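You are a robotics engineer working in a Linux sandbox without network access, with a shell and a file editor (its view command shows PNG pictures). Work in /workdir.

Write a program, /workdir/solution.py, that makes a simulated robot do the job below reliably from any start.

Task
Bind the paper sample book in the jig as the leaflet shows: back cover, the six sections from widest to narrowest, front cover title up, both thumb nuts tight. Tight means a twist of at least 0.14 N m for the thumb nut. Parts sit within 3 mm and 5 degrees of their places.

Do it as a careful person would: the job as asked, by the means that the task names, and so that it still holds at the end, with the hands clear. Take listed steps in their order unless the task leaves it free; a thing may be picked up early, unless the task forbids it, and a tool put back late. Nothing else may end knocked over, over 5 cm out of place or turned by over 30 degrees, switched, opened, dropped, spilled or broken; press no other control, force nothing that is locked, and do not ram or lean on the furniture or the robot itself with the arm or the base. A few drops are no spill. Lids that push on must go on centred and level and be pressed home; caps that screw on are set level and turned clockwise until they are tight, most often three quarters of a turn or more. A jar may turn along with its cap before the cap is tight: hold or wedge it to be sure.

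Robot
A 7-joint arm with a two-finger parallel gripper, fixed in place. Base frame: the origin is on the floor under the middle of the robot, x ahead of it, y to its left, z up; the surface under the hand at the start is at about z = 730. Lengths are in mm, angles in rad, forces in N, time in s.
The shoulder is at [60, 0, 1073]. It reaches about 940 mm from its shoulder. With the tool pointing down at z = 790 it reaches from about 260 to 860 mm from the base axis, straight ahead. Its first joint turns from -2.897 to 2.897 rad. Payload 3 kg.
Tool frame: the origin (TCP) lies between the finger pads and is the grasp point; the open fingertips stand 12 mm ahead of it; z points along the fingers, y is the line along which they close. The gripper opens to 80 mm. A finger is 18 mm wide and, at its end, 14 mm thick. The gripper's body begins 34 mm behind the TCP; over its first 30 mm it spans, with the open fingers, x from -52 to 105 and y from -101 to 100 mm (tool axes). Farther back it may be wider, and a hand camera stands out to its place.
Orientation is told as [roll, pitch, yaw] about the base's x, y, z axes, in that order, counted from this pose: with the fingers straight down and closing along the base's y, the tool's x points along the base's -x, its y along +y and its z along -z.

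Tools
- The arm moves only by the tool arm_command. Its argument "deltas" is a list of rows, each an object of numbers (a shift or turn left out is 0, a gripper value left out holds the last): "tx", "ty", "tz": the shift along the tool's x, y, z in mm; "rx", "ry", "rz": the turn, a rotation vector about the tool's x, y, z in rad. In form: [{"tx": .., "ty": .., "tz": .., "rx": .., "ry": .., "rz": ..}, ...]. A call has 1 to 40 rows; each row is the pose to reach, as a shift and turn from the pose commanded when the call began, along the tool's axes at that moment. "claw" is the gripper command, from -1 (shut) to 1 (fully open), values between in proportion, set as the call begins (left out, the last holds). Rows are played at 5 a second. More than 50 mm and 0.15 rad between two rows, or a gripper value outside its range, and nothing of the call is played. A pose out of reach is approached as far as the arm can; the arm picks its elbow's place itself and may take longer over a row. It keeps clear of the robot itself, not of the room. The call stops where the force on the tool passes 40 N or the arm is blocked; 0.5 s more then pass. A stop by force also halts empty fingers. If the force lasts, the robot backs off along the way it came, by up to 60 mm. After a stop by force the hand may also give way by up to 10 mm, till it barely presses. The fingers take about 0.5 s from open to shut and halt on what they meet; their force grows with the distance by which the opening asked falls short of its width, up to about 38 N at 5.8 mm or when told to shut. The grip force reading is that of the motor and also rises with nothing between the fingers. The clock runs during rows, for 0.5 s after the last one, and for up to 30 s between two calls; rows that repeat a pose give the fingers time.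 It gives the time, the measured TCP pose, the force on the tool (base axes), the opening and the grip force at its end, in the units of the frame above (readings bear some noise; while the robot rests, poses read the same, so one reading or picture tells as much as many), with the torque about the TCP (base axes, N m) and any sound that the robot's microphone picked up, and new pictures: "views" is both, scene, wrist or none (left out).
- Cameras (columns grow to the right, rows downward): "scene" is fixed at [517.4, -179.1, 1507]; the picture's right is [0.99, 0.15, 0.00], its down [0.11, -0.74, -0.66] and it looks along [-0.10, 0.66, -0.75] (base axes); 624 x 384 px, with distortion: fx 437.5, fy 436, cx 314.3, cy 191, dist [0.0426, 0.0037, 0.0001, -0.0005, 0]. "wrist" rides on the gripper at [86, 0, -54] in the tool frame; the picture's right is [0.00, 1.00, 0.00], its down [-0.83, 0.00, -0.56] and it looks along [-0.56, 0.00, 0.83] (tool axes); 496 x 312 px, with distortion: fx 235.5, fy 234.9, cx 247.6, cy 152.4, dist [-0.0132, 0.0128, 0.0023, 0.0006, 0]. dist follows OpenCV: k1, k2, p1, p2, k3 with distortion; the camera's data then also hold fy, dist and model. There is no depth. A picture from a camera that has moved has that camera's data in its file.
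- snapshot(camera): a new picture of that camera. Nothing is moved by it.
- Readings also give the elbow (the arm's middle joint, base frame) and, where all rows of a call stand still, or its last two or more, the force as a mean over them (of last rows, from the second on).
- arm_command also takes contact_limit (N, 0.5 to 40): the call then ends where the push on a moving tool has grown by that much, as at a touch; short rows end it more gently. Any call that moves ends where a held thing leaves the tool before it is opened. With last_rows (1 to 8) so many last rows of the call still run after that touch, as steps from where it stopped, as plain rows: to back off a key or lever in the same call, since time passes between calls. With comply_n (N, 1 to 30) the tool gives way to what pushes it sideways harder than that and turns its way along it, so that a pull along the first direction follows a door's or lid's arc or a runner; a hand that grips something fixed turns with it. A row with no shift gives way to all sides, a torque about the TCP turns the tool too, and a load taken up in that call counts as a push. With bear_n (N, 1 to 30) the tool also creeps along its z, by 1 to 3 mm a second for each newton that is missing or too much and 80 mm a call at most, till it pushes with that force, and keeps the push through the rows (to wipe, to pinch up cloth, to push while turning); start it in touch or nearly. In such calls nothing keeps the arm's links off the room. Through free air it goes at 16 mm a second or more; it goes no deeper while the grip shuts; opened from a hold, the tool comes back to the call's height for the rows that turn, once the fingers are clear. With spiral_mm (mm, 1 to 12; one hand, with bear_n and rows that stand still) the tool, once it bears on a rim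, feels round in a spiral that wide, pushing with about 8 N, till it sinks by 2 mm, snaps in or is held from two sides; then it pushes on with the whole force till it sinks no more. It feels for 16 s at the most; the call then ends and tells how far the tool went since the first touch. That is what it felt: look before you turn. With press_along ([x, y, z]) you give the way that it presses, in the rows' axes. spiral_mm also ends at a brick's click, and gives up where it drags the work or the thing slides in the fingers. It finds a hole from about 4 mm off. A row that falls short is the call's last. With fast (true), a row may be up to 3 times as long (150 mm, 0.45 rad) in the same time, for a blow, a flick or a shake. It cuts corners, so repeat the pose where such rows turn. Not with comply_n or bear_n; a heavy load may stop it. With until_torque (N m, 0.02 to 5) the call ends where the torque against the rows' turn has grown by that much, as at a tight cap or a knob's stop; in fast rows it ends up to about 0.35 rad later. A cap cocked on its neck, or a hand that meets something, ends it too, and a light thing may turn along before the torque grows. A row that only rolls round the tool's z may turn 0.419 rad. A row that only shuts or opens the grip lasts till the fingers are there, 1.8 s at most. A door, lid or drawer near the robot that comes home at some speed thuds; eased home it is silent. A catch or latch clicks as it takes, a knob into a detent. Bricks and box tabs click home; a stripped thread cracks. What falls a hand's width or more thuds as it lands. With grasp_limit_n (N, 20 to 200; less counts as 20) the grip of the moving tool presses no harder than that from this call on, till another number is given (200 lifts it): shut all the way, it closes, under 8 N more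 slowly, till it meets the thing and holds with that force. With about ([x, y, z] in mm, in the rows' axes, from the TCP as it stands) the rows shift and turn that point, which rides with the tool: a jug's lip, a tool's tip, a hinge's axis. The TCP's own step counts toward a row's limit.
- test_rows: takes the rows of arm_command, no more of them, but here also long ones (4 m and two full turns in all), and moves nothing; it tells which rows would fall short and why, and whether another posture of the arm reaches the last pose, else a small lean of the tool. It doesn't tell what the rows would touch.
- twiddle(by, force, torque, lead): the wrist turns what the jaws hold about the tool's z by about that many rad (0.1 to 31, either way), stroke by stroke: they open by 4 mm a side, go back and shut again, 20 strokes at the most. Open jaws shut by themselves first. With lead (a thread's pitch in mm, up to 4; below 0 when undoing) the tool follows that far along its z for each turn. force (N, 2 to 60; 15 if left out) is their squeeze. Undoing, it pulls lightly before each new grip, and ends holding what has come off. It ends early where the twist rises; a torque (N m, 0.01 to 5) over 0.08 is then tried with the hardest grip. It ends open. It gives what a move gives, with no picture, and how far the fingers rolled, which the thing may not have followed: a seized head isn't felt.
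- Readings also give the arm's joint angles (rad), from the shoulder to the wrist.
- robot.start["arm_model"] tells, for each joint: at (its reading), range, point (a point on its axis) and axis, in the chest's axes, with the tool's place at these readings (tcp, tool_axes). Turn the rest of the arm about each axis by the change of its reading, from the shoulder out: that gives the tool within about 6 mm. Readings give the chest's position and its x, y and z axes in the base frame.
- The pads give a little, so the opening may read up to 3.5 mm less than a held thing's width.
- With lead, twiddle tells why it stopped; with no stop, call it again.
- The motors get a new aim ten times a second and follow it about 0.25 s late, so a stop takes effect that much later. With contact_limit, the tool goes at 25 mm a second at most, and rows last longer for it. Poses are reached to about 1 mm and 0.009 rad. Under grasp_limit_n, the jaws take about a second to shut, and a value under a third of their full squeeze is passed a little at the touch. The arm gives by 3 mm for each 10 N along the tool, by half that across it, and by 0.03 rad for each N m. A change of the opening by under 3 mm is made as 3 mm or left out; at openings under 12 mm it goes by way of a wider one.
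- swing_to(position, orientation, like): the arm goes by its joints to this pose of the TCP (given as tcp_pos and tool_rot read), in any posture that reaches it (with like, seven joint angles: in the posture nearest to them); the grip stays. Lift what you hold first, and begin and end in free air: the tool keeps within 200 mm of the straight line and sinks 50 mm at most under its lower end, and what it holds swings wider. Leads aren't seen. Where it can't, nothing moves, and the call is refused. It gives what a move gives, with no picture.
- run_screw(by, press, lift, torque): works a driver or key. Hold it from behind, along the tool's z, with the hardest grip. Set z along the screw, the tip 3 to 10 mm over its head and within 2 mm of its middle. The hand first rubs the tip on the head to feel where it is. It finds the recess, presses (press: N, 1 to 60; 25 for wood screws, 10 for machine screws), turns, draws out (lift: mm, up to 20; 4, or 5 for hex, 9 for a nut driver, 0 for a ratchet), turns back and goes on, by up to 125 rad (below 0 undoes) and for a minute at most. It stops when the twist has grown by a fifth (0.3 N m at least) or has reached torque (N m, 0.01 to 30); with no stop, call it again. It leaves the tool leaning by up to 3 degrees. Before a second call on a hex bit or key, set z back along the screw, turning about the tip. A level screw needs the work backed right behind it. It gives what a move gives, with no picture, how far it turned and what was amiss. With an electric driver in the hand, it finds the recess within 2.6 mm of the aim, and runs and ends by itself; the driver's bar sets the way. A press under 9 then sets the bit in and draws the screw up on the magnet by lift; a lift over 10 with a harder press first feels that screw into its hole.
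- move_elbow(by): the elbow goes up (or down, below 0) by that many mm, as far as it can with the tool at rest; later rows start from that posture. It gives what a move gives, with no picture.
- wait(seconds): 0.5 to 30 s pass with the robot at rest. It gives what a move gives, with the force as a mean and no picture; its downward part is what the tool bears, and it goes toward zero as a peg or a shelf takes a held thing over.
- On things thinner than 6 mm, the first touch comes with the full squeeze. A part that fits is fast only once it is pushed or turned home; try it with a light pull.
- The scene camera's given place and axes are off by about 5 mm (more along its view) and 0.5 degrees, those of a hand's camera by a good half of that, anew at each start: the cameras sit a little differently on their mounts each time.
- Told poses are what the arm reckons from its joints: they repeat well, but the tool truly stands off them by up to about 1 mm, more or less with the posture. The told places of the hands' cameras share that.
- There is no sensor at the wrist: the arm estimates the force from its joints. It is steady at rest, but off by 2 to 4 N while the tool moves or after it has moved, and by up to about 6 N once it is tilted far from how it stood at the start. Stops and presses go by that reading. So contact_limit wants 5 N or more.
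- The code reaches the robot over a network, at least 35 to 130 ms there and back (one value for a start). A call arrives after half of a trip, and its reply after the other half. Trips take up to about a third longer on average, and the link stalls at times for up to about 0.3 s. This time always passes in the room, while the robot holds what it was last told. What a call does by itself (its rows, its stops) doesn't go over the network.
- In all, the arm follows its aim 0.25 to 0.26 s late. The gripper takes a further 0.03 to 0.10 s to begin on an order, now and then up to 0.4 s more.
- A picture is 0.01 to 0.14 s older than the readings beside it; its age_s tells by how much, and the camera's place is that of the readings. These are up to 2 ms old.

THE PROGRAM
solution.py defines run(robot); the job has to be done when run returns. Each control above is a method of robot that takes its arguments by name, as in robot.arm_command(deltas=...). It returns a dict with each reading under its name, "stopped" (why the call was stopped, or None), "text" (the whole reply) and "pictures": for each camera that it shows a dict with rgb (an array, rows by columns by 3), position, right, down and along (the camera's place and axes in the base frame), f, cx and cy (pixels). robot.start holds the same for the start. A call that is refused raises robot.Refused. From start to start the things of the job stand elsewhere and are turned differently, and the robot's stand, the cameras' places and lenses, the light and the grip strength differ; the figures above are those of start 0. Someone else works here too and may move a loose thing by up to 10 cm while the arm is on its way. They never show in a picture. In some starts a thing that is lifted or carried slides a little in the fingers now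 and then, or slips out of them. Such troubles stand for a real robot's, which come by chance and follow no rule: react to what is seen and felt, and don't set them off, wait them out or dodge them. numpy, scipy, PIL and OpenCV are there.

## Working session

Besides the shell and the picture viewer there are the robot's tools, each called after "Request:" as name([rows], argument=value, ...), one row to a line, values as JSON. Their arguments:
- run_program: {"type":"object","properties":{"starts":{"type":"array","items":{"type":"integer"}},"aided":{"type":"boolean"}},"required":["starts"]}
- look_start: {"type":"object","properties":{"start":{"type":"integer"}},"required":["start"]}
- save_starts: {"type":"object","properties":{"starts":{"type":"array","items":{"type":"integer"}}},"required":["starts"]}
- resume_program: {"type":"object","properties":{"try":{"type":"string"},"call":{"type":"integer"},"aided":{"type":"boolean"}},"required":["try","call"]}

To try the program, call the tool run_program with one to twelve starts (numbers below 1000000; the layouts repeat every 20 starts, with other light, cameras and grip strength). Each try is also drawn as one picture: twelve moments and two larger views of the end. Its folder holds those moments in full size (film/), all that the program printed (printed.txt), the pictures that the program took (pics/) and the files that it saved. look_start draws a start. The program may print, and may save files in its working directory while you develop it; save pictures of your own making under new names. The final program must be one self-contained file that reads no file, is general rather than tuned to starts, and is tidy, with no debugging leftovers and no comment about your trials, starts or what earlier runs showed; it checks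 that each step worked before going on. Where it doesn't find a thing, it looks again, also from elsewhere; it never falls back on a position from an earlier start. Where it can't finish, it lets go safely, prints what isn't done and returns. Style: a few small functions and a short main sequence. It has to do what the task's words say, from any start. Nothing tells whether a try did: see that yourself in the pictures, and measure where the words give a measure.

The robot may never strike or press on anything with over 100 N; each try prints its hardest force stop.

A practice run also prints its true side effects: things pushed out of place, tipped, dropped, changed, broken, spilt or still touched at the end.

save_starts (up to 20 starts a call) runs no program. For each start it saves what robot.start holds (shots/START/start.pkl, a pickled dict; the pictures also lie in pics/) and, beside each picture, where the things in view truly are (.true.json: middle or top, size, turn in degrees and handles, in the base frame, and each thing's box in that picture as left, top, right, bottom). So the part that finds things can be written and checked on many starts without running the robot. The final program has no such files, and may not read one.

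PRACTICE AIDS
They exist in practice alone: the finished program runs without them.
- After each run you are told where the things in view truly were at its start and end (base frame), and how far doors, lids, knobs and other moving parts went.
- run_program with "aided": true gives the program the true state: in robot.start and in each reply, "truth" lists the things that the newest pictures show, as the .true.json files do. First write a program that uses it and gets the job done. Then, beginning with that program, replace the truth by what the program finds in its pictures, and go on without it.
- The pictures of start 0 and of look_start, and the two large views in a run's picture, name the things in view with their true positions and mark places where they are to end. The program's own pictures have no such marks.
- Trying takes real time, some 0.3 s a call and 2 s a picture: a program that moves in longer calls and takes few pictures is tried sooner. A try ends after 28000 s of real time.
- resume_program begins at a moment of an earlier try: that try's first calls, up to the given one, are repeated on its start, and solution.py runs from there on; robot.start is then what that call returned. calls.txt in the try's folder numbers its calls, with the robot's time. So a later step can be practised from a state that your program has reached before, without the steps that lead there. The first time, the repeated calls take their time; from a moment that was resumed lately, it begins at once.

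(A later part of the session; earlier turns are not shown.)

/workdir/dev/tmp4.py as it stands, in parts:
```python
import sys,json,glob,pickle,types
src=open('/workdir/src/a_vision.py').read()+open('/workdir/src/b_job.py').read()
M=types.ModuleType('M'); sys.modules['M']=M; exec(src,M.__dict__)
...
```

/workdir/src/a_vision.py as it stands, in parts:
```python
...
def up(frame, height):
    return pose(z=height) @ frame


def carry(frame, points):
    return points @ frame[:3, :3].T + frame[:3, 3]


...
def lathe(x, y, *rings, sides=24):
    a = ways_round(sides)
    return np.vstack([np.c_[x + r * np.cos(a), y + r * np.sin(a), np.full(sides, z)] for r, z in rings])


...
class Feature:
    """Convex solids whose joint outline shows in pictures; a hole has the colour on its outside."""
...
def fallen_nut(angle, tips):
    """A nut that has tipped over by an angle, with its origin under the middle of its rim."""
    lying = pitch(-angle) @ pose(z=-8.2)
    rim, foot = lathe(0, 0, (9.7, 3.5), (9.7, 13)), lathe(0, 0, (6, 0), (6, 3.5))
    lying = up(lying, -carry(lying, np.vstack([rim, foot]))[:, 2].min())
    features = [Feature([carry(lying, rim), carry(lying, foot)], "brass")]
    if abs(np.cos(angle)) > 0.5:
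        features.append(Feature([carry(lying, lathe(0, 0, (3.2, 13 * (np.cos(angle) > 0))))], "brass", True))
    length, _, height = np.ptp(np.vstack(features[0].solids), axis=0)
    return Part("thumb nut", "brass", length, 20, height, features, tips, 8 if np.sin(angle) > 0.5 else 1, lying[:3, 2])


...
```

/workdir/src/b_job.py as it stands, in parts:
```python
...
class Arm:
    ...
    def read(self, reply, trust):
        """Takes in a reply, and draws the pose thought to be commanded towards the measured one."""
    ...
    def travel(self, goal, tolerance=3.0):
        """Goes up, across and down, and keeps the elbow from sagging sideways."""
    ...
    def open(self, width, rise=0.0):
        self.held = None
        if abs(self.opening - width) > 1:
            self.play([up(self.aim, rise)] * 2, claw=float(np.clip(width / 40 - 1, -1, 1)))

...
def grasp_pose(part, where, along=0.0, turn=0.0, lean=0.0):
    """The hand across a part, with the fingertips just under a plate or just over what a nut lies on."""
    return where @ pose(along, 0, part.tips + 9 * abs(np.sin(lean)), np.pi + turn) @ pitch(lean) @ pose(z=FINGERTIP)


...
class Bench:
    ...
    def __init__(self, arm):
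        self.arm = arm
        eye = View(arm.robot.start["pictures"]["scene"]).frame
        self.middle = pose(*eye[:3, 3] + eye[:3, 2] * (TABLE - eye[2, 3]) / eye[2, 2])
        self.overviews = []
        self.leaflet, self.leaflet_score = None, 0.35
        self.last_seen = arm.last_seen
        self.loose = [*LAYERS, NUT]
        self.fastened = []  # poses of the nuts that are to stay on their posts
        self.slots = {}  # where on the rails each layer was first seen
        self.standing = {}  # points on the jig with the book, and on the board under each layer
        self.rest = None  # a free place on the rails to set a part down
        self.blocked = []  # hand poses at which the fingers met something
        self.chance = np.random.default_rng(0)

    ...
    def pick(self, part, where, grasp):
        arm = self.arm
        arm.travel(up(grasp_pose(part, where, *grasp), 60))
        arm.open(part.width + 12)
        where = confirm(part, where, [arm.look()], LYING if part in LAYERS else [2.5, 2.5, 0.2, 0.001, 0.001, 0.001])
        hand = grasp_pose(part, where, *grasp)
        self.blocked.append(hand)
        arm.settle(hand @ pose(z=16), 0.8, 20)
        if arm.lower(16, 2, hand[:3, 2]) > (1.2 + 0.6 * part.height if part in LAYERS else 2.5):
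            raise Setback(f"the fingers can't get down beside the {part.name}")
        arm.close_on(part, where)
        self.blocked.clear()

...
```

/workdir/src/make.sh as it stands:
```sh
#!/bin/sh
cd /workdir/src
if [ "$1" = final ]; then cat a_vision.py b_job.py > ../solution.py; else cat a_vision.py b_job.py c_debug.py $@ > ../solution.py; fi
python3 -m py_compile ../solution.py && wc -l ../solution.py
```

```bash
cd /workdir/src; python3 - <<'E'
def rep(a,b):
    global s
    assert s.count(a)==1,(a,s.count(a)); s=s.replace(a,b)
s=open('a_vision.py').read()
rep('''        features.append(Feature([carry(lying, lathe(0, 0, (3.2, 13 * (np.cos(angle) > 0))))], "brass", True))
''','''        bore = lathe(0, 0, (3.2, 13) if np.cos(angle) > 0 else (3.7, 0))
        features.append(Feature([carry(lying, bore)], "brass", True))
''')
open('a_vision.py','w').write(s)
s=open('b_job.py').read()
rep('''        arm.travel(up(grasp_pose(part, where, *grasp), 60))
''','''        self.blocked.append(grasp_pose(part, where, *grasp))
        arm.travel(up(self.blocked[-1], 60))
''')
rep('''        self.blocked.append(hand)
''','')
rep('''# hand poses at which the fingers met something''','''# hand poses at which a grasp has failed''')
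open('b_job.py','w').write(s)
E
cd ../runs; awk -F'[][ ]' '$2>=261 && $2<=780' 027_start417/trace.txt | grep -v "recognise" | grep -v "TRUE .*section\|TRUE .*cover\|ELBOW\|look_around\|\] find\|\] take\|let_go\|in take\|STOP\|\] pick\|TRUE left" | cut -c1-150 | head -110; echo; awk -F'[][ ]' '$2>=315 && $2<=345' 027_start410/trace.txt | grep -v recognise | cut -c1-150 | tail -20
```

```text
[261 376s 19.3m]   -> close_on thumb nut 18.6 [0.07 0.00 -15.48 r-0.36 p0.20 y-134.86]
[261 376s 19.3m] RESULT 0 True [([266.0, 520.0, 745.0], 0), ([491.0, 334.0, 745.0], 0)]
[264 382s 19.7m] DROP [495.84 324.99 797.06 r-30.04 p-25.70 y-8.62]
[270 390s 20.1m]     TRUE thumb nut (521.0, 285.0, 749.0) 30.0 90
[285 419s 21.7m]   -> find thumb nut 2 [520.27 286.08 738.82 r0.00 p0.00 y-59.41]
[285 419s 21.7m] way_out thumb nut
[285 419s 21.7m]   -> way_out thumb nut [-25.98 -15.     0.  ]
[285 419s 21.7m] draw thumb nut [-25.98 -15.     0.  ]
[289 449s 22.6m]   fit thumb nut [520.12 286.12 738.87 r0.00 p-0.00 y-59.77] d [-0.11 -0.11  0.05  0.   -0.   -0.36] [1.]
[291 452s 22.8m]   -> lower 19 4 left 0.1 z 777.7
[293 456s 23.0m]   -> lower 12 left 6.2 z 771.9
[300 469s 23.5m]     TRUE thumb nut (511.0, 279.0, 749.0) -150.0 90
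[303 472s 23.6m]     TRUE thumb nut (266.0, 520.0, 745.0) -44.0 0
[315 497s 25.3m]   -> find thumb nut 2 [510.09 280.05 738.72 r0.00 p-0.00 y-59.69]
[315 497s 25.3m] way_out thumb nut
[315 497s 25.3m]   -> way_out thumb nut [-25.98 -15.     0.  ]
[315 497s 25.3m] draw thumb nut [-25.98 -15.     0.  ]
[320 529s 26.3m]   fit thumb nut [509.92 280.06 738.78 r0.00 p-0.00 y-59.87] d [-0.1  -0.14  0.07  0.   -0.   -0.18] [1.]
[322 532s 26.4m]   -> lower 19 4 left 0.8 z 778.0
[324 537s 26.7m]   -> lower 12 left 5.9 z 771.9
[331 550s 27.3m]     TRUE thumb nut (506.0, 276.0, 749.0) -150.0 90
[346 578s 28.9m]   -> find thumb nut 2 [504.75 277.17 738.60 r0.00 p-0.00 y-59.53]
[346 578s 28.9m]   grasp [-5.    4.71 -0.3 ]
[352 612s 30.4m]   fit thumb nut [504.73 276.69 738.61 r0.00 p-0.00 y-59.53] d [ 0.41 -0.25  0.01  0.    0.   -0.  ] [1.]
[354 616s 30.5m]   -> lower 16 2 left 0.2 z 756.0
[355 621s 31.0m]   !! in close_on the fingers missed the thumb nut
[355 621s 31.0m]   !! in pick the fingers missed the thumb nut
[361 628s 31.3m]     TRUE right paper board (546.0, 274.0, 739.0) -61.0 0
[377 658s 33.1m]   -> find thumb nut 2 [504.84 277.49 738.63 r0.00 p-0.00 y-60.99]
[377 658s 33.1m]   grasp [-5.    4.71 -0.15]
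[383 691s 34.2m]   fit thumb nut [504.98 277.34 738.65 r0.00 p-0.00 y-60.99] d [ 0.19  0.05  0.02  0.   -0.    0.  ] [0.97]
[385 695s 34.3m]   -> lower 16 2 left 0.6 z 755.4
[386 701s 34.8m]   !! in close_on the fingers missed the thumb nut
[386 701s 34.8m]   !! in pick the fingers missed the thumb nut
[407 737s 37.0m]   -> find thumb nut 2 [504.50 278.53 738.78 r-0.00 p0.00 y-60.72]
[407 737s 37.0m] way_out thumb nut
[407 737s 37.1m]   -> way_out thumb nut [-15.   -25.98   0.  ]
[407 737s 37.1m] draw thumb nut [-15.   -25.98   0.  ]
[411 767s 38.4m]   fit thumb nut [504.21 278.53 738.84 r-0.00 p-0.00 y-61.56] d [-0.14 -0.25  0.06  0.   -0.   -0.85] [1.]
[413 770s 38.5m]   -> lower 19 4 left 0.4 z 777.4
[415 775s 38.8m]   -> lower 12 left 6.5 z 771.9
[422 788s 39.4m]     TRUE thumb nut (504.0, 262.0, 749.0) 30.0 90
[437 816s 41.2m]   -> find thumb nut 2 [502.73 262.96 738.80 r-0.00 p-0.00 y-59.75]
[437 816s 41.2m] way_out thumb nut
[437 816s 41.2m]   -> way_out thumb nut [-15.   -25.98   0.  ]
[437 816s 41.2m] draw thumb nut [-15.   -25.98   0.  ]
[442 846s 42.3m]   fit thumb nut [502.94 263.00 738.84 r-0.00 p-0.01 y-59.95] d [ 0.07  0.21  0.04 -0.   -0.   -0.19] [0.97]
[444 848s 42.4m]   -> lower 19 4 left -0.5 z 777.3
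[446 853s 42.7m]   -> lower 12 left 6.7 z 772.0
[453 866s 43.3m]     TRUE thumb nut (494.0, 241.0, 749.0) 31.0 90
[456 868s 43.4m]     TRUE thumb nut (266.0, 520.0, 745.0) -44.0 0
[468 894s 44.8m]   -> find thumb nut 2 [492.76 241.88 738.90 r0.00 p-0.00 y-59.15]
[468 894s 44.8m]   grasp [ 0.    3.14 -0.15]
[474 925s 45.8m]   fit thumb nut [492.62 242.12 738.90 r0.00 p-0.00 y-59.15] d [-0.27  0.    0.    0.   -0.   -0.  ] [0.89]
[476 929s 46.0m]   -> lower 16 2 left 0.1 z 755.3
[477 930s 46.0m]   -> close_on thumb nut 19.2 [-0.65 0.00 -16.69 r0.11 p8.59 y-0.00]
[477 930s 46.0m] set_down
[482 942s 46.6m]   -> lower 34 2 left 15.5 z 763.0
[488 950s 46.9m]     TRUE thumb nut (136.0, 524.0, 745.0) 136.0 0
[491 952s 47.0m]   -> find thumb nut 0 [136.37 524.14 739.09 r0.00 p0.00 y-0.02]
[496 958s 47.1m]   fit thumb nut [136.71 523.97 739.09 r0.00 p0.00 y-8.29] d [ 0.36 -0.12 -0.    0.    0.   -0.  ] [0.82 1.  ]
[498 962s 47.2m]   -> lower 16 2 left 0.7 z 754.6
[499 964s 47.3m]   -> close_on thumb nut 18.9 [0.07 0.00 -15.21 r-0.08 p-0.08 y-134.80]
[499 964s 47.3m] RESULT 1 True [([266.0, 520.0, 745.0], 0), ([136.0, 524.0, 745.0], 0)]
[502 969s 47.5m] DROP [147.17 522.90 814.13 r-33.71 p-28.70 y48.12]
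[507 977s 47.8m]     TRUE thumb nut (150.0, 525.0, 745.0) -146.0 0
[510 979s 47.8m]   -> find thumb nut 0 [266.52 519.80 739.13 r-0.00 p0.00 y0.00]
[515 985s 48.0m]   fit thumb nut [266.19 519.44 739.12 r-0.00 p0.00 y-21.67] d [-0.18 -0.46 -0.01  0.   -0.   -0.  ] [0.82 1.  ]
[518 990s 48.2m]   -> lower 16 2 left 8.2 z 762.3
[518 990s 48.2m]   !! in pick the fingers can't get down beside the thumb nut
[524 996s 48.4m]     TRUE thumb nut (264.0, 521.0, 745.0) -45.0 0
[524 996s 48.4m]     TRUE thumb nut (148.0, 527.0, 745.0) -146.0 0
[527 998s 48.5m]   -> find thumb nut 0 [264.17 521.03 739.23 r0.00 p0.00 y0.00]
[532 1006s 48.7m]   fit thumb nut [264.89 521.00 739.23 r0.00 p0.00 y-21.40] d [ 0.68  0.23 -0.   -0.    0.    0.  ] [0.79 1.  ]
[534 1009s 48.8m]   -> lower 16 2 left 0.2 z 754.7
[535 1011s 48.9m]   -> close_on thumb nut 19.2 [0.37 0.00 -15.47 r0.00 p-0.11 y-179.82]
[535 1011s 48.9m] RESULT 2 True [([264.0, 521.0, 745.0], 0), ([148.0, 527.0, 745.0], 0)]
[538 1015s 49.1m] DROP [263.95 523.19 804.73 r0.20 p7.97 y-69.24]
[544 1022s 49.3m]     TRUE thumb nut (261.0, 536.0, 749.0) -166.0 90
[547 1024s 49.4m]   -> find thumb nut 0 [147.64 525.56 739.77 r0.01 p-0.00 y-0.04]
[552 1031s 49.6m]   fit thumb nut [148.07 525.68 739.76 r0.01 p0.00 y-9.47] d [ 0.41  0.19 -0.   -0.   -0.    0.  ] [0.89 1.  ]
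[554 1035s 49.7m]   -> lower 16 2 left 0.5 z 755.1
[555 1036s 49.8m]   -> close_on thumb nut 19.2 [-0.23 0.00 -15.33 r-0.08 p-0.16 y-134.94]
[555 1036s 49.8m] RESULT 3 True [([261.0, 536.0, 749.0], 90), ([148.0, 527.0, 745.0], 0)]
[558 1040s 49.9m] DROP [149.94 522.60 797.89 r-9.03 p-9.07 y-11.60]
[564 1047s 50.2m]     TRUE thumb nut (162.0, 502.0, 750.0) -146.0 147
[579 1075s 51.8m]   -> find thumb nut 2 [260.37 537.78 738.76 r0.00 p0.00 y-75.62]
[579 1075s 51.8m]   grasp [5.   0.   0.55]
[585 1116s 52.8m]   fit thumb nut [260.34 537.81 738.76 r0.00 p0.00 y-75.63] d [-0.03 -0.03  0.   -0.   -0.   -0.  ] [1.]
[589 1121s 53.0m]   -> lower 16 2 left 14.6 z 770.0
[589 1121s 53.0m]   !! in pick the fingers can't get down beside the thumb nut
[611 1157s 54.8m]   -> find thumb nut 2 [260.22 537.49 738.74 r-0.00 p-0.00 y-77.18]
[611 1157s 54.8m]   grasp [5.  0.  0.3]
[616 1192s 55.8m]   fit thumb nut [260.46 537.61 738.74 r-0.00 p-0.00 y-77.18] d [-0.07  0.26  0.    0.    0.    0.  ] [0.89]
[620 1197s 56.0m]   -> lower 16 2 left 13.3 z 769.2
[620 1197s 56.0m]   !! in pick the fingers can't get down beside the thumb nut
[641 1235s 57.9m]   -> find thumb nut 2 [260.36 537.51 738.49 r0.00 p-0.00 y-76.64]
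[641 1235s 57.9m]   grasp [5. 0. 0.]
[647 1274s 58.9m]   fit thumb nut [260.31 537.51 738.50 r-0.00 p-0.00 y-76.64] d [-0.01 -0.05  0.01 -0.   -0.    0.  ] [0.93]
[650 1278s 59.1m]   -> lower 16 2 left 13.0 z 767.2
[650 1278s 59.1m]   !! in pick the fingers can't get down beside the thumb nut
[671 1316s 61.2m]   -> find thumb nut 2 [260.30 537.42 738.64 r-0.00 p-0.00 y-76.10]
[671 1316s 61.2m] way_out thumb nut
[671 1316s 61.2m]   -> way_out thumb nut [25.98 15.    0.  ]
[671 1316s 61.2m] draw thumb nut [25.98 15.    0.  ]
[676 1352s 62.4m]   fit thumb nut [260.52 537.27 738.64 r-0.00 p-0.00 y-76.03] d [ 0.2   0.18  0.01 -0.   -0.    0.07] [1.]
[678 1356s 62.5m]   -> lower 19 4 left -0.1 z 779.0
[680 1360s 62.8m]   -> lower 12 left 6.2 z 773.2
[687 1372s 63.3m]     TRUE thumb nut (266.0, 538.0, 749.0) 17.0 90
[702 1400s 64.9m]   -> find thumb nut 2 [265.23 538.91 738.86 r0.00 p-0.00 y-72.90]

[315 462s 24.5m] STOP arm_command row 15: touch r [297.4, -501.4, 761.6] [-1.9, 0.6, 1.2] 18.5
[316 463s 24.6m] STOP arm_command row 3: touch ro [297.4, -501.6, 761.3] [-2.0, 0.3, 1.6] 18.5
[316 463s 24.6m]   -> lower 34 2 left 10.8 z 761.3
[317 464s 24.7m] find thumb nut
[322 469s 24.9m]     TRUE thumb nut (306.0, -513.0, 745.0) -95.0 180
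[325 472s 25.2m] look_around
[329 486s 25.7m] ELBOW [-0.529, 0.543, -0.599, 2.128, 0.525, 0.625, 1.196] -> [-0.607, 0.515, -0.522, 2.133, 0.452, 0.606, 1.244] [216.0, -158.0, 1313
[338 499s 26.7m]   -> find thumb nut 3 [304.35 -512.97 738.31 r0.00 p0.00 y1.13]
[338 499s 26.7m]   grasp [ 0.    1.75 -0.42]
[338 499s 26.7m] pick thumb nut
[343 529s 27.6m]   fit thumb nut [304.15 -513.30 738.30 r-0.01 p-0.00 y-154.53] d [ 0.32  0.21 -0.   -0.    0.    0.  ] [0.88 0.67]
[345 533s 27.7m]   -> lower 16 2 left -0.6 z 754.1
```

```bash
cd /workdir/runs; awk -F'[][ ]' '$2>=345 && $2<=362' 027_start410/trace.txt | grep -v recognise | cut -c1-150 | head -14; echo; grep -h "left the tool" 02[1-7]_start*/trace.txt | sed 's/.*row \([0-9]*\):.*\[\(.*\)\] \[.*/\1 \2/' | awk '{printf "%s:%s ", $1,$4}'; echo; grep -h -B12 "heard" 027_start409/trace.txt 027_start411/trace.txt | grep "DROP\|heard\|left the" | cut -c1-130
```

```text
[345 533s 27.7m]   -> lower 16 2 left -0.6 z 754.1
[346 534s 27.8m]   -> close_on thumb nut 18.5 [-1.84 0.00 -16.78 r23.43 p4.13 y80.83]
[346 534s 27.8m] set_down
[348 539s 28.0m] STOP arm_command row 18: the held thing left the tool; the commanded pose is now the me [305.4, -512.6, 830.0] [-1.7, 0.6, -0.4] 0.0
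[348 539s 28.0m]    joints [-1.087, 0.801, -0.007, 1.48, -0.087, 1.541, -1.312]
[348 539s 28.0m]   !! in set_down the thumb nut slipped out of the fingers
[348 539s 28.0m]   !! in take the thumb nut slipped out of the fingers
[348 539s 28.0m] let_go
[349 541s 28.1m] EXTRA arm_command {'heard': 'thud, thud'}
[349 541s 28.1m] take thumb nut
[349 541s 28.1m] find thumb nut
[353 547s 28.3m]     TRUE thumb nut (46.0, -965.0, 10.0) -121.0 90
[356 549s 28.4m]     TRUE thumb nut (638.0, -293.0, 745.0) -136.0 0
[356 549s 28.4m] look_around

8:829.2 8:829.5 4:823.0 4:823.5 4:829.7 4:826.4 11:829.0 9:830.1 7:826.0 2:811.9 3:830.2 4:829.8 4:830.6 4:823.1 4:809.5 4:830.6 18:830.0 3:827.1 18:829.7 4:830.0 23:829.3 4:811.8 1:830.6 
[312 439s 22.7m] DROP [457.34 245.92 804.72 r-38.66 p-31.79 y-133.73]
[332 466s 24.0m] DROP [445.14 249.09 816.48 r-21.16 p-20.63 y-138.53]
[333 467s 24.1m] EXTRA arm_command {'heard': 'thud, thud, thud'}
[256 358s 17.9m] DROP [489.55 461.48 815.42 r-9.13 p-9.21 y2.73]
[257 359s 18.0m] EXTRA arm_command {'heard': 'thud'}
```

```bash
cd /workdir/src; ./make.sh final; diff old/final_023.py ../solution.py; awk 'length>120{print FILENAME": "FNR": "length}' ../solution.py; cp ../solution.py old/final_028.py; cp a_vision.py old/a_028.py; cp b_job.py old/b_028.py
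```

```text
1277 ../solution.py
22a23
> EASY_REACH = 560.0  # leaves the hand free to lean
207c208,209
<         features.append(Feature([carry(lying, lathe(0, 0, (3.2, 13 * (np.cos(angle) > 0))))], "brass", True))
---
>         bore = lathe(0, 0, (3.2, 13) if np.cos(angle) > 0 else (3.7, 0))
>         features.append(Feature([carry(lying, bore)], "brass", True))
559a562,566
> def wound_back(place, z):
>     """The upright hand over a place, with room in its last joint for a long clockwise stroke."""
>     return facing(*polar(place), z) @ pose(yaw=np.pi / 4 + 1.4)
> 
> 
661c668
<         if not part.least_span - 4 < self.opening < part.width + 4:
---
>         if not part.least_span - 4 < self.opening < part.width + 2:
668c675
<         self.settle(facing(*polar(hand), hand[2, 3]) @ pose(yaw=np.pi / 4 + 1.4), 0.7)
---
>         self.settle(wound_back(hand, hand[2, 3]), 0.7)
754c761
<         self.blocked = []  # hand poses at which the fingers met something
---
>         self.blocked = []  # hand poses at which a grasp has failed
972c979,980
<         arm.travel(up(grasp_pose(part, where, *grasp), 60))
---
>         self.blocked.append(grasp_pose(part, where, *grasp))
>         arm.travel(up(self.blocked[-1], 60))
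976d983
<         self.blocked.append(hand)
995a1003,1004
>         if part is NUT:
>             self.rest = min(self.slots.values(), key=lambda slot: abs(polar(slot)[0] - EASY_REACH))
1178,1179c1187,1188
<         post = min((post @ pose(yaw=yaw) for yaw in np.arange(4) * np.pi / 2),
<                    key=lambda post: abs(twist(post @ inv(arm.grip)) - 0.4))
---
>         arm.grip = arm.grip @ pose(yaw=-heading(arm.grip))  # a round nut can take the hand's axes
>         post = wound_back(post, JIG_FLOOR)
1199c1208
<             arm.settle(pose(*post[:2, 3], max(arm.hand[2, 3], seated[2, 3]), heading(arm.hand)), 0.7)
---
>             arm.settle(wound_back(post, max(arm.hand[2, 3], seated[2, 3])), 0.7)
1208c1217
<         arm.travel(up(grasp_pose(NUT, nut), 14), 1)
---
>         arm.travel(wound_back(nut, grasp_pose(NUT, nut)[2, 3] + 14), 1)
1245a1255,1256
>             if arm.held:
>                 arm.lower(arm.load[2, 3] - TABLE, 3)
```

Request:
run_program(starts=[502,507,513,515,517,518,519,510,508,509,516,511])

```text
start 502: the program ran to its end; ended at 1085 s after 608 calls; force stops 0; side effects: none; picture: runs/028_start502/film.png
truly, at the start (base frame, mm): binding jig middle [495.0, 537.0, 739.0], turned -45.0 degrees; back cover middle [226.0, 655.0, 775.0], turned -54.0 degrees; blue paper section middle [692.0, 362.0, 752.0], turned -50.0 degrees; green paper section middle [417.0, 792.0, 752.0], turned -54.0 degrees; yellow paper section middle [295.0, 704.0, 752.0], turned -54.0 degrees; orange paper section middle [580.0, 269.0, 752.0], turned -50.0 degrees; pink paper section middle [754.0, 413.0, 752.0], turned -50.0 degrees; red paper section middle [355.0, 747.0, 752.0], turned -54.0 degrees; front cover middle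 [634.0, 313.0, 751.0], turned -50.0 degrees; thumb nut middle [372.0, 633.0, 745.0], turned -85.0 degrees; thumb nut middle [589.0, 401.0, 745.0], turned -50.0 degrees; right paper board middle [653.0, 356.0, 739.0], turned -50.0 degrees
truly, at the end (base frame, mm): binding jig middle [547.0, 521.0, 739.0], turned -43.0 degrees; back cover middle [546.0, 521.0, 770.0], turned -44.0 degrees; blue paper section middle [547.0, 521.0, 751.0], turned -44.0 degrees; green paper section middle [549.0, 522.0, 757.0], turned -44.0 degrees; yellow paper section middle [549.0, 524.0, 763.0], turned -44.0 degrees; orange paper section middle [552.0, 526.0, 769.0], turned -44.0 degrees; pink paper section middle [552.0, 527.0, 775.0], turned -44.0 degrees; red paper section middle [554.0, 528.0, 781.0], turned -44.0 degrees; front cover middle [556.0, 530.0, 786.0], turned -44.0 degrees; thumb nut middle [589.0, 507.0, 794.0], turned 10.0 degrees; thumb nut middle [531.0, 563.0, 794.0], turned 30.0 degrees; right paper board middle [652.0, 356.0, 739.0], turned -50.0 degrees; sample book leaflet middle [696.0, 739.0, 863.0], turned -45.0 degrees; left paper board middle [335.0, 701.0, 739.0], turned -54.0 degrees
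Setback: the views of the jig don't agree
Setback: the fingers missed the thumb nut
The book is bound.

start 507: the program ran to its end; ended at 1052 s after 544 calls; force stops 0; side effects: none; picture: runs/028_start507/film.png
truly, at the start (base frame, mm): binding jig middle [495.0, 537.0, 739.0], turned -45.0 degrees; back cover middle [251.0, 623.0, 775.0], turned -37.0 degrees; blue paper section middle [694.0, 391.0, 752.0], turned -49.0 degrees; green paper section middle [391.0, 812.0, 752.0], turned -37.0 degrees; yellow paper section middle [302.0, 691.0, 752.0], turned -37.0 degrees; orange paper section middle [583.0, 295.0, 752.0], turned -49.0 degrees; pink paper section middle [754.0, 443.0, 752.0], turned -49.0 degrees; red paper section middle [346.0, 751.0, 752.0], turned -37.0 degrees; front cover middle [636.0, 341.0, 751.0], turned -49.0 degrees; thumb nut middle [386.0, 643.0, 745.0], turned -37.0 degrees; thumb nut middle [590.0, 428.0, 745.0], turned -49.0 degrees; right paper board middle [655.0, 383.0, 739.0], turned -49.0 degrees
truly, at the end (base frame, mm): binding jig middle [495.0, 537.0, 739.0], turned -45.0 degrees; back cover middle [495.0, 537.0, 770.0], turned -45.0 degrees; blue paper section middle [496.0, 538.0, 751.0], turned -46.0 degrees; green paper section middle [497.0, 540.0, 757.0], turned -46.0 degrees; yellow paper section middle [499.0, 541.0, 763.0], turned -46.0 degrees; orange paper section middle [500.0, 542.0, 769.0], turned -46.0 degrees; pink paper section middle [501.0, 544.0, 775.0], turned -46.0 degrees; red paper section middle [503.0, 546.0, 781.0], turned -46.0 degrees; front cover middle [504.0, 547.0, 786.0], turned -46.0 degrees; thumb nut middle [537.0, 523.0, 794.0], turned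 2.0 degrees; thumb nut middle [481.0, 580.0, 794.0], turned 24.0 degrees; left paper board middle [337.0, 704.0, 739.0], turned -37.0 degrees; right paper board middle [655.0, 383.0, 739.0], turned -49.0 degrees; sample book leaflet middle [696.0, 739.0, 863.0], turned -45.0 degrees
The book is bound.

start 513: the program ran to its end; ended at 1233 s after 660 calls; force stops 0; side effects: none; picture: runs/028_start513/film.png
truly, at the start (base frame, mm): binding jig middle [374.0, 544.0, 739.0], turned 38.0 degrees; back cover middle [74.0, 647.0, 775.0], turned -55.0 degrees; blue paper section middle [579.0, 361.0, 752.0], turned -38.0 degrees; green paper section middle [267.0, 782.0, 752.0], turned -55.0 degrees; yellow paper section middle [144.0, 696.0, 752.0], turned -55.0 degrees; orange paper section middle [490.0, 246.0, 752.0], turned -38.0 degrees; pink paper section middle [628.0, 425.0, 752.0], turned -38.0 degrees; red paper section middle [204.0, 739.0, 752.0], turned -55.0 degrees; front cover middle [533.0, 301.0, 751.0], turned -38.0 degrees; thumb nut middle [208.0, 624.0, 745.0], turned -55.0 degrees; thumb nut middle [470.0, 378.0, 745.0], turned -38.0 degrees; left paper board middle [181.0, 697.0, 739.0], turned -55.0 degrees
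truly, at the end (base frame, mm): binding jig middle [374.0, 544.0, 739.0], turned 38.0 degrees; back cover middle [374.0, 544.0, 770.0], turned 37.0 degrees; blue paper section middle [374.0, 544.0, 751.0], turned 37.0 degrees; green paper section middle [372.0, 547.0, 757.0], turned 38.0 degrees; yellow paper section middle [371.0, 547.0, 763.0], turned 37.0 degrees; orange paper section middle [369.0, 549.0, 769.0], turned 37.0 degrees; pink paper section middle [369.0, 550.0, 775.0], turned 37.0 degrees; red paper section middle [367.0, 552.0, 781.0], turned -143.0 degrees; front cover middle [366.0, 553.0, 786.0], turned 37.0 degrees; thumb nut middle [394.0, 584.0, 794.0], turned 24.0 degrees; thumb nut middle [330.0, 535.0, 794.0], turned 100.0 degrees; right paper board middle [543.0, 346.0, 739.0], turned -38.0 degrees; sample book leaflet middle [518.0, 774.0, 863.0], turned -45.0 degrees; left paper board middle [181.0, 697.0, 739.0], turned -55.0 degrees
Setback: the back cover slipped out of the fingers
Setback: the red section slipped out of the fingers
The book is bound.

start 515: the program ran to its end; ended at 990 s after 523 calls; force stops 0; side effects: none; picture: runs/028_start515/film.png
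truly, at the start (base frame, mm): binding jig middle [386.0, 553.0, 739.0], turned -164.0 degrees; back cover middle [121.0, 675.0, 775.0], turned -59.0 degrees; blue paper section middle [578.0, 417.0, 752.0], turned -40.0 degrees; green paper section middle [323.0, 796.0, 752.0], turned -59.0 degrees; yellow paper section middle [194.0, 719.0, 752.0], turned -59.0 degrees; orange paper section middle [484.0, 305.0, 752.0], turned -40.0 degrees; pink paper section middle [629.0, 478.0, 752.0], turned -40.0 degrees; red paper section middle [258.0, 757.0, 752.0], turned -59.0 degrees; front cover middle [529.0, 359.0, 751.0], turned -40.0 degrees; thumb nut middle [253.0, 642.0, 745.0], turned -59.0 degrees; thumb nut middle [472.0, 460.0, 745.0], turned -147.0 degrees; left paper board middle [231.0, 718.0, 739.0], turned -59.0 degrees
truly, at the end (base frame, mm): binding jig middle [386.0, 553.0, 739.0], turned -164.0 degrees; back cover middle [387.0, 553.0, 770.0], turned 16.0 degrees; blue paper section middle [386.0, 553.0, 751.0], turned 16.0 degrees; green paper section middle [385.0, 556.0, 757.0], turned 16.0 degrees; yellow paper section middle [384.0, 558.0, 763.0], turned 16.0 degrees; orange paper section middle [384.0, 559.0, 769.0], turned 16.0 degrees; pink paper section middle [384.0, 562.0, 775.0], turned 16.0 degrees; red paper section middle [383.0, 563.0, 781.0], turned 16.0 degrees; front cover middle [383.0, 565.0, 786.0], turned 16.0 degrees; thumb nut middle [420.0, 583.0, 794.0], turned 32.0 degrees; thumb nut middle [343.0, 561.0, 794.0], turned -70.0 degrees; right paper board middle [541.0, 404.0, 739.0], turned -40.0 degrees; left paper board middle [231.0, 718.0, 739.0], turned -59.0 degrees; sample book leaflet middle [585.0, 767.0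, 863.0], turned -44.0 degrees
The book is bound.

start 517: the program ran to its end; ended at 1022 s after 566 calls; force stops 0; side effects: none; picture: runs/028_start517/film.png
truly, at the start (base frame, mm): binding jig middle [367.0, 439.0, 739.0], turned -168.0 degrees; back cover middle [131.0, 518.0, 775.0], turned -44.0 degrees; blue paper section middle [583.0, 272.0, 752.0], turned -63.0 degrees; green paper section middle [295.0, 686.0, 752.0], turned -44.0 degrees; yellow paper section middle [190.0, 579.0, 752.0], turned -44.0 degrees; orange paper section middle [453.0, 206.0, 752.0], turned -63.0 degrees; pink paper section middle [654.0, 309.0, 752.0], turned -63.0 degrees; red paper section middle [242.0, 632.0, 752.0], turned -44.0 degrees; front cover middle [515.0, 238.0, 751.0], turned -63.0 degrees; thumb nut middle [266.0, 520.0, 745.0], turned -44.0 degrees; thumb nut middle [491.0, 333.0, 745.0], turned -63.0 degrees; left paper board middle [226.0, 587.0, 739.0], turned -44.0 degrees
truly, at the end (base frame, mm): binding jig middle [367.0, 439.0, 739.0], turned -168.0 degrees; back cover middle [367.0, 439.0, 770.0], turned 12.0 degrees; blue paper section middle [366.0, 440.0, 751.0], turned 12.0 degrees; green paper section middle [366.0, 441.0, 757.0], turned 12.0 degrees; yellow paper section middle [365.0, 443.0, 763.0], turned 12.0 degrees; orange paper section middle [365.0, 446.0, 769.0], turned 12.0 degrees; pink paper section middle [365.0, 447.0, 775.0], turned 12.0 degrees; red paper section middle [365.0, 449.0, 781.0], turned 12.0 degrees; front cover middle [364.0, 451.0, 786.0], turned 12.0 degrees; thumb nut middle [402.0, 467.0, 794.0], turned 41.0 degrees; thumb nut middle [324.0, 450.0, 794.0], turned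 13.0 degrees; right paper board middle [543.0, 275.0, 739.0], turned -63.0 degrees; left paper board middle [226.0, 587.0, 739.0], turned -44.0 degrees; sample book leaflet middle [590.0, 633.0, 863.0], turned -45.0 degrees
Setback: the thumb nut slipped out of the fingers
The book is bound.

start 518: the program ran to its end; ended at 1050 s after 559 calls; force stops 0; side effects: none; picture: runs/028_start518/film.png
truly, at the start (base frame, mm): binding jig middle [296.0, 578.0, 739.0], turned -108.0 degrees; back cover middle [64.0, 680.0, 775.0], turned -46.0 degrees; blue paper section middle [500.0, 402.0, 752.0], turned -50.0 degrees; green paper section middle [232.0, 844.0, 752.0], turned -46.0 degrees; yellow paper section middle [125.0, 740.0, 752.0], turned -46.0 degrees; orange paper section middle [388.0, 308.0, 752.0], turned -50.0 degrees; pink paper section middle [562.0, 453.0, 752.0], turned -50.0 degrees; red paper section middle [178.0, 791.0, 752.0], turned -46.0 degrees; front cover middle [442.0, 353.0, 751.0], turned -50.0 degrees; thumb nut middle [200.0, 678.0, 745.0], turned -46.0 degrees; thumb nut middle [387.0, 433.0, 745.0], turned -25.0 degrees; right paper board middle [461.0, 396.0, 739.0], turned -50.0 degrees; left paper board middle [161.0, 747.0, 739.0], turned -46.0 degrees
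truly, at the end (base frame, mm): binding jig middle [296.0, 577.0, 739.0], turned -108.0 degrees; back cover middle [296.0, 577.0, 770.0], turned -109.0 degrees; blue paper section middle [297.0, 576.0, 751.0], turned -109.0 degrees; green paper section middle [298.0, 576.0, 757.0], turned -109.0 degrees; yellow paper section middle [300.0, 576.0, 763.0], turned -109.0 degrees; orange paper section middle [303.0, 575.0, 769.0], turned -109.0 degrees; pink paper section middle [305.0, 574.0, 775.0], turned -109.0 degrees; red paper section middle [307.0, 574.0, 781.0], turned -109.0 degrees; front cover middle [308.0, 574.0, 786.0], turned -109.0 degrees; thumb nut middle [303.0, 533.0, 794.0], turned -52.0 degrees; thumb nut middle [328.0, 609.0, 794.0], turned 74.0 degrees; left paper board middle [161.0, 747.0, 739.0], turned -46.0 degrees; sample book leaflet middle [520.0, 774.0, 863.0], turned -45.0 degrees; right paper board middle [456.0, 394.0, 739.0], turned -49.0 degrees
Setback: the fingers missed the thumb nut
The book is bound.

start 519: the program ran to its end; ended at 1086 s after 634 calls; force stops 0; side effects: none; picture: runs/028_start519/film.png
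truly, at the start (base frame, mm): binding jig middle [381.0, 537.0, 739.0], turned -121.0 degrees; back cover middle [108.0, 635.0, 775.0], turned -42.0 degrees; blue paper section middle [570.0, 372.0, 752.0], turned -55.0 degrees; green paper section middle [265.0, 810.0, 752.0], turned -42.0 degrees; yellow paper section middle [165.0, 698.0, 752.0], turned -42.0 degrees; orange paper section middle [450.0, 289.0, 752.0], turned -55.0 degrees; pink paper section middle [636.0, 418.0, 752.0], turned -55.0 degrees; red paper section middle [215.0, 753.0, 752.0], turned -42.0 degrees; front cover middle [507.0, 329.0, 751.0], turned -55.0 degrees; thumb nut middle [263.0, 644.0, 745.0], turned -142.0 degrees; thumb nut middle [471.0, 421.0, 745.0], turned -55.0 degrees; right paper board middle [530.0, 369.0, 739.0], turned -55.0 degrees; sample book leaflet middle [555.0, 739.0, 863.0], turned -45.0 degrees
truly, at the end (base frame, mm): binding jig middle [381.0, 537.0, 739.0], turned -121.0 degrees; back cover middle [381.0, 537.0, 770.0], turned -121.0 degrees; blue paper section middle [381.0, 537.0, 751.0], turned -121.0 degrees; green paper section middle [383.0, 536.0, 757.0], turned -121.0 degrees; yellow paper section middle [385.0, 535.0, 763.0], turned -122.0 degrees; orange paper section middle [387.0, 534.0, 769.0], turned -121.0 degrees; pink paper section middle [388.0, 533.0, 775.0], turned -122.0 degrees; red paper section middle [390.0, 532.0, 781.0], turned -122.0 degrees; front cover middle [392.0, 531.0, 786.0], turned -122.0 degrees; thumb nut middle [377.0, 493.0, 794.0], turned -141.0 degrees; thumb nut middle [418.0, 561.0, 794.0], turned -24.0 degrees; sample book leaflet middle [555.0, 739.0, 863.0], turned -45.0 degrees; left paper board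 middle [201.0, 708.0, 739.0], turned -42.0 degrees; right paper board middle [530.0, 369.0, 739.0], turned -55.0 degrees
Setback: the fingers missed the front cover
Setback: the thumb nut can't be seen where it should be
The book is bound.

start 510: the program ran to its end; ended at 990 s after 545 calls; force stops 0; side effects: none; picture: runs/028_start510/film.png
truly, at the start (base frame, mm): binding jig middle [573.0, -402.0, 739.0], turned 121.0 degrees; back cover middle [641.0, -157.0, 775.0], turned -136.0 degrees; blue paper section middle [386.0, -623.0, 752.0], turned -144.0 degrees; green paper section middle [804.0, -327.0, 752.0], turned -136.0 degrees; yellow paper section middle [700.0, -218.0, 752.0], turned -136.0 degrees; orange paper section middle [301.0, -504.0, 752.0], turned -144.0 degrees; pink paper section middle [432.0, -688.0, 752.0], turned -144.0 degrees; red paper section middle [751.0, -272.0, 752.0], turned -136.0 degrees; front cover middle [342.0, -561.0, 751.0], turned -144.0 degrees; thumb nut middle [638.0, -293.0, 745.0], turned -136.0 degrees; thumb nut middle [433.0, -523.0, 745.0], turned -144.0 degrees; right paper board middle [382.0, -583.0, 739.0], turned -144.0 degrees
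truly, at the end (base frame, mm): binding jig middle [573.0, -402.0, 739.0], turned 121.0 degrees; back cover middle [573.0, -402.0, 770.0], turned 121.0 degrees; blue paper section middle [572.0, -403.0, 751.0], turned 121.0 degrees; green paper section middle [571.0, -403.0, 757.0], turned 121.0 degrees; yellow paper section middle [569.0, -404.0, 763.0], turned 121.0 degrees; orange paper section middle [568.0, -405.0, 769.0], turned 121.0 degrees; pink paper section middle [566.0, -406.0, 775.0], turned 121.0 degrees; red paper section middle [564.0, -407.0, 781.0], turned 121.0 degrees; front cover middle [563.0, -408.0, 786.0], turned 121.0 degrees; thumb nut middle [536.0, -378.0, 794.0], turned -142.0 degrees; thumb nut middle [577.0, -447.0, 794.0], turned -122.0 degrees; left paper board middle [708.0, -255.0, 739.0], turned -136.0 degrees; sample book leaflet middle [739.0, -626.0, 863.0], turned -135.0 degrees; right paper board middle [382.0, -584.0, 739.0], turned -144.0 degrees
The book is bound.

start 508: the program ran to its end; ended at 1180 s after 653 calls; force stops 0; side effects: none; picture: runs/028_start508/film.png
truly, at the start (base frame, mm): binding jig middle [424.0, 467.0, 739.0], turned -45.0 degrees; back cover middle [176.0, 563.0, 775.0], turned -41.0 degrees; blue paper section middle [652.0, 286.0, 752.0], turned -31.0 degrees; green paper section middle [331.0, 740.0, 752.0], turned -41.0 degrees; yellow paper section middle [232.0, 627.0, 752.0], turned -41.0 degrees; orange paper section middle [576.0, 161.0, 752.0], turned -31.0 degrees; pink paper section middle [693.0, 355.0, 752.0], turned -31.0 degrees; red paper section middle [281.0, 682.0, 752.0], turned -41.0 degrees; front cover middle [612.0, 221.0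, 751.0], turned -31.0 degrees; thumb nut middle [311.0, 572.0, 745.0], turned -41.0 degrees; thumb nut middle [542.0, 290.0, 745.0], turned -31.0 degrees
truly, at the end (base frame, mm): binding jig middle [508.0, 518.0, 739.0], turned -42.0 degrees; back cover middle [508.0, 518.0, 770.0], turned -42.0 degrees; blue paper section middle [508.0, 518.0, 751.0], turned -42.0 degrees; green paper section middle [510.0, 520.0, 757.0], turned -42.0 degrees; yellow paper section middle [511.0, 522.0, 763.0], turned -42.0 degrees; orange paper section middle [513.0, 523.0, 769.0], turned -42.0 degrees; pink paper section middle [514.0, 524.0, 775.0], turned -42.0 degrees; red paper section middle [515.0, 526.0, 781.0], turned -42.0 degrees; front cover middle [516.0, 527.0, 786.0], turned -42.0 degrees; thumb nut middle [551.0, 506.0, 794.0], turned 1.0 degrees; thumb nut middle [492.0, 559.0, 794.0], turned 54.0 degrees; sample book leaflet middle [608.0, 681.0, 863.0], turned -46.0 degrees; left paper board middle [268.0, 637.0, 739.0], turned -41.0 degrees; right paper board middle [617.0, 268.0, 739.0], turned -31.0 degrees
Setback: the views of the jig don't agree
Setback: the red section slipped out of the fingers
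Setback: the fingers missed the front cover
The book is bound.

start 509: the program ran to its end; ended at 1164 s after 637 calls; force stops 0; side effects: none; picture: runs/028_start509/film.png
truly, at the start (base frame, mm): binding jig middle [354.0, 608.0, 739.0], turned -45.0 degrees; back cover middle [89.0, 702.0, 775.0], turned -53.0 degrees; blue paper section middle [580.0, 426.0, 752.0], turned -32.0 degrees; green paper section middle [276.0, 845.0, 752.0], turned -53.0 degrees; yellow paper section middle [157.0, 754.0, 752.0], turned -53.0 degrees; orange paper section middle [501.0, 302.0, 752.0], turned -32.0 degrees; pink paper section middle [623.0, 493.0, 752.0], turned -32.0 degrees; red paper section middle [216.0, 799.0, 752.0], turned -53.0 degrees; front cover middle [539.0, 362.0, 751.0], turned -32.0 degrees; thumb nut middle [223.0, 684.0, 745.0], turned -53.0 degrees; thumb nut middle [470.0, 432.0, 745.0], turned -32.0 degrees
truly, at the end (base frame, mm): binding jig middle [354.0, 608.0, 739.0], turned -45.0 degrees; back cover middle [353.0, 608.0, 770.0], turned -45.0 degrees; blue paper section middle [354.0, 610.0, 751.0], turned -46.0 degrees; green paper section middle [356.0, 611.0, 757.0], turned -45.0 degrees; yellow paper section middle [357.0, 612.0, 763.0], turned -45.0 degrees; orange paper section middle [358.0, 614.0, 769.0], turned -45.0 degrees; pink paper section middle [360.0, 615.0, 775.0], turned -45.0 degrees; red paper section middle [361.0, 616.0, 781.0], turned -45.0 degrees; front cover middle [363.0, 618.0, 786.0], turned -45.0 degrees; thumb nut middle [396.0, 594.0, 794.0], turned -24.0 degrees; thumb nut middle [340.0, 651.0, 794.0], turned 61.0 degrees; left paper board middle [193.0, 757.0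, 739.0], turned -53.0 degrees; sample book leaflet middle [628.0, 725.0, 863.0], turned -45.0 degrees; right paper board middle [545.0, 408.0, 739.0], turned -32.0 degrees
Setback: the green section slipped out of the fingers
Setback: the orange section slipped out of the fingers
The book is bound.

start 516: the program ran to its end; ended at 1041 s after 553 calls; force stops 0; side effects: none; picture: runs/028_start516/film.png
truly, at the start (base frame, mm): binding jig middle [396.0, 554.0, 739.0], turned -110.0 degrees; back cover middle [157.0, 640.0, 775.0], turned -42.0 degrees; blue paper section middle [636.0, 359.0, 752.0], turned -59.0 degrees; green paper section middle [315.0, 814.0, 752.0], turned -42.0 degrees; yellow paper section middle [214.0, 703.0, 752.0], turned -42.0 degrees; orange paper section middle [511.0, 284.0, 752.0], turned -59.0 degrees; pink paper section middle [705.0, 401.0, 752.0], turned -59.0 degrees; red paper section middle [264.0, 758.0, 752.0], turned -42.0 degrees; front cover middle [571.0, 320.0, 751.0], turned -59.0 degrees; thumb nut middle [293.0, 647.0, 745.0], turned -42.0 degrees; thumb nut middle [541.0, 414.0, 745.0], turned -59.0 degrees; right paper board middle [597.0, 359.0, 739.0], turned -59.0 degrees
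truly, at the end (base frame, mm): binding jig middle [396.0, 554.0, 739.0], turned -110.0 degrees; back cover middle [396.0, 554.0, 770.0], turned -111.0 degrees; blue paper section middle [397.0, 554.0, 751.0], turned -111.0 degrees; green paper section middle [398.0, 553.0, 757.0], turned -111.0 degrees; yellow paper section middle [400.0, 553.0, 763.0], turned -111.0 degrees; orange paper section middle [403.0, 552.0, 769.0], turned -111.0 degrees; pink paper section middle [404.0, 551.0, 775.0], turned -111.0 degrees; red paper section middle [406.0, 551.0, 781.0], turned -111.0 degrees; front cover middle [408.0, 550.0, 786.0], turned -111.0 degrees; thumb nut middle [400.0, 510.0, 794.0], turned -59.0 degrees; thumb nut middle [429.0, 584.0, 794.0], turned -38.0 degrees; left paper board middle [250.0, 713.0, 739.0], turned -42.0 degrees; sample book leaflet middle [626.0, 739.0, 863.0], turned -45.0 degrees; right paper board middle [597.0, 359.0, 739.0], turned -59.0 degrees
The book is bound.

start 511: the program ran to its end; ended at 978 s after 512 calls; force stops 0; side effects: none; picture: runs/028_start511/film.png
truly, at the start (base frame, mm): binding jig middle [389.0, 573.0, 739.0], turned -45.0 degrees; back cover middle [123.0, 660.0, 775.0], turned -36.0 degrees; blue paper section middle [615.0, 380.0, 752.0], turned -54.0 degrees; green paper section middle [262.0, 850.0, 752.0], turned -36.0 degrees; yellow paper section middle [173.0, 729.0, 752.0], turned -36.0 degrees; orange paper section middle [498.0, 294.0, 752.0], turned -54.0 degrees; pink paper section middle [680.0, 428.0, 752.0], turned -54.0 degrees; red paper section middle [217.0, 788.0, 752.0], turned -36.0 degrees; front cover middle [554.0, 335.0, 751.0], turned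 -54.0 degrees; thumb nut middle [258.0, 681.0, 745.0], turned -36.0 degrees; thumb nut middle [515.0, 425.0, 745.0], turned -54.0 degrees; right paper board middle [576.0, 376.0, 739.0], turned -54.0 degrees
truly, at the end (base frame, mm): binding jig middle [389.0, 573.0, 739.0], turned -45.0 degrees; back cover middle [389.0, 573.0, 770.0], turned -45.0 degrees; blue paper section middle [390.0, 574.0, 751.0], turned -45.0 degrees; green paper section middle [391.0, 574.0, 757.0], turned -46.0 degrees; yellow paper section middle [392.0, 576.0, 763.0], turned -46.0 degrees; orange paper section middle [394.0, 578.0, 769.0], turned -46.0 degrees; pink paper section middle [395.0, 579.0, 775.0], turned -46.0 degrees; red paper section middle [397.0, 581.0, 781.0], turned -45.0 degrees; front cover middle [398.0, 582.0, 786.0], turned -45.0 degrees; thumb nut middle [431.0, 558.0, 794.0], turned -2.0 degrees; thumb nut middle [375.0, 615.0, 794.0], turned 18.0 degrees; left paper board middle [208.0, 742.0, 739.0], turned -36.0 degrees; sample book leaflet middle [596.0, 768.0, 863.0], turned -44.0 degrees; right paper board middle [576.0, 376.0, 739.0], turned -54.0 degrees
The book is bound.
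```

```bash
cd /workdir && cmp solution.py src/old/final_028.py && echo same && wc -l solution.py && python3 -m py_compile solution.py && ls runs | tail -30 && ls runs/028_start513
```

```text
same
1277 solution.py
026_start317
026_start318
026_start319
026_start320
026_start322
026_start327
026_start329
026_start333
026_start342
026_start347
027_start402
027_start406
027_start407
027_start409
027_start410
027_start411
027_start414
027_start417
028_start502
028_start507
028_start508
028_start509
028_start510
028_start511
028_start513
028_start515
028_start516
028_start517
028_start518
028_start519
calls.txt
film
film.png
pics
printed.txt
solution.py
```

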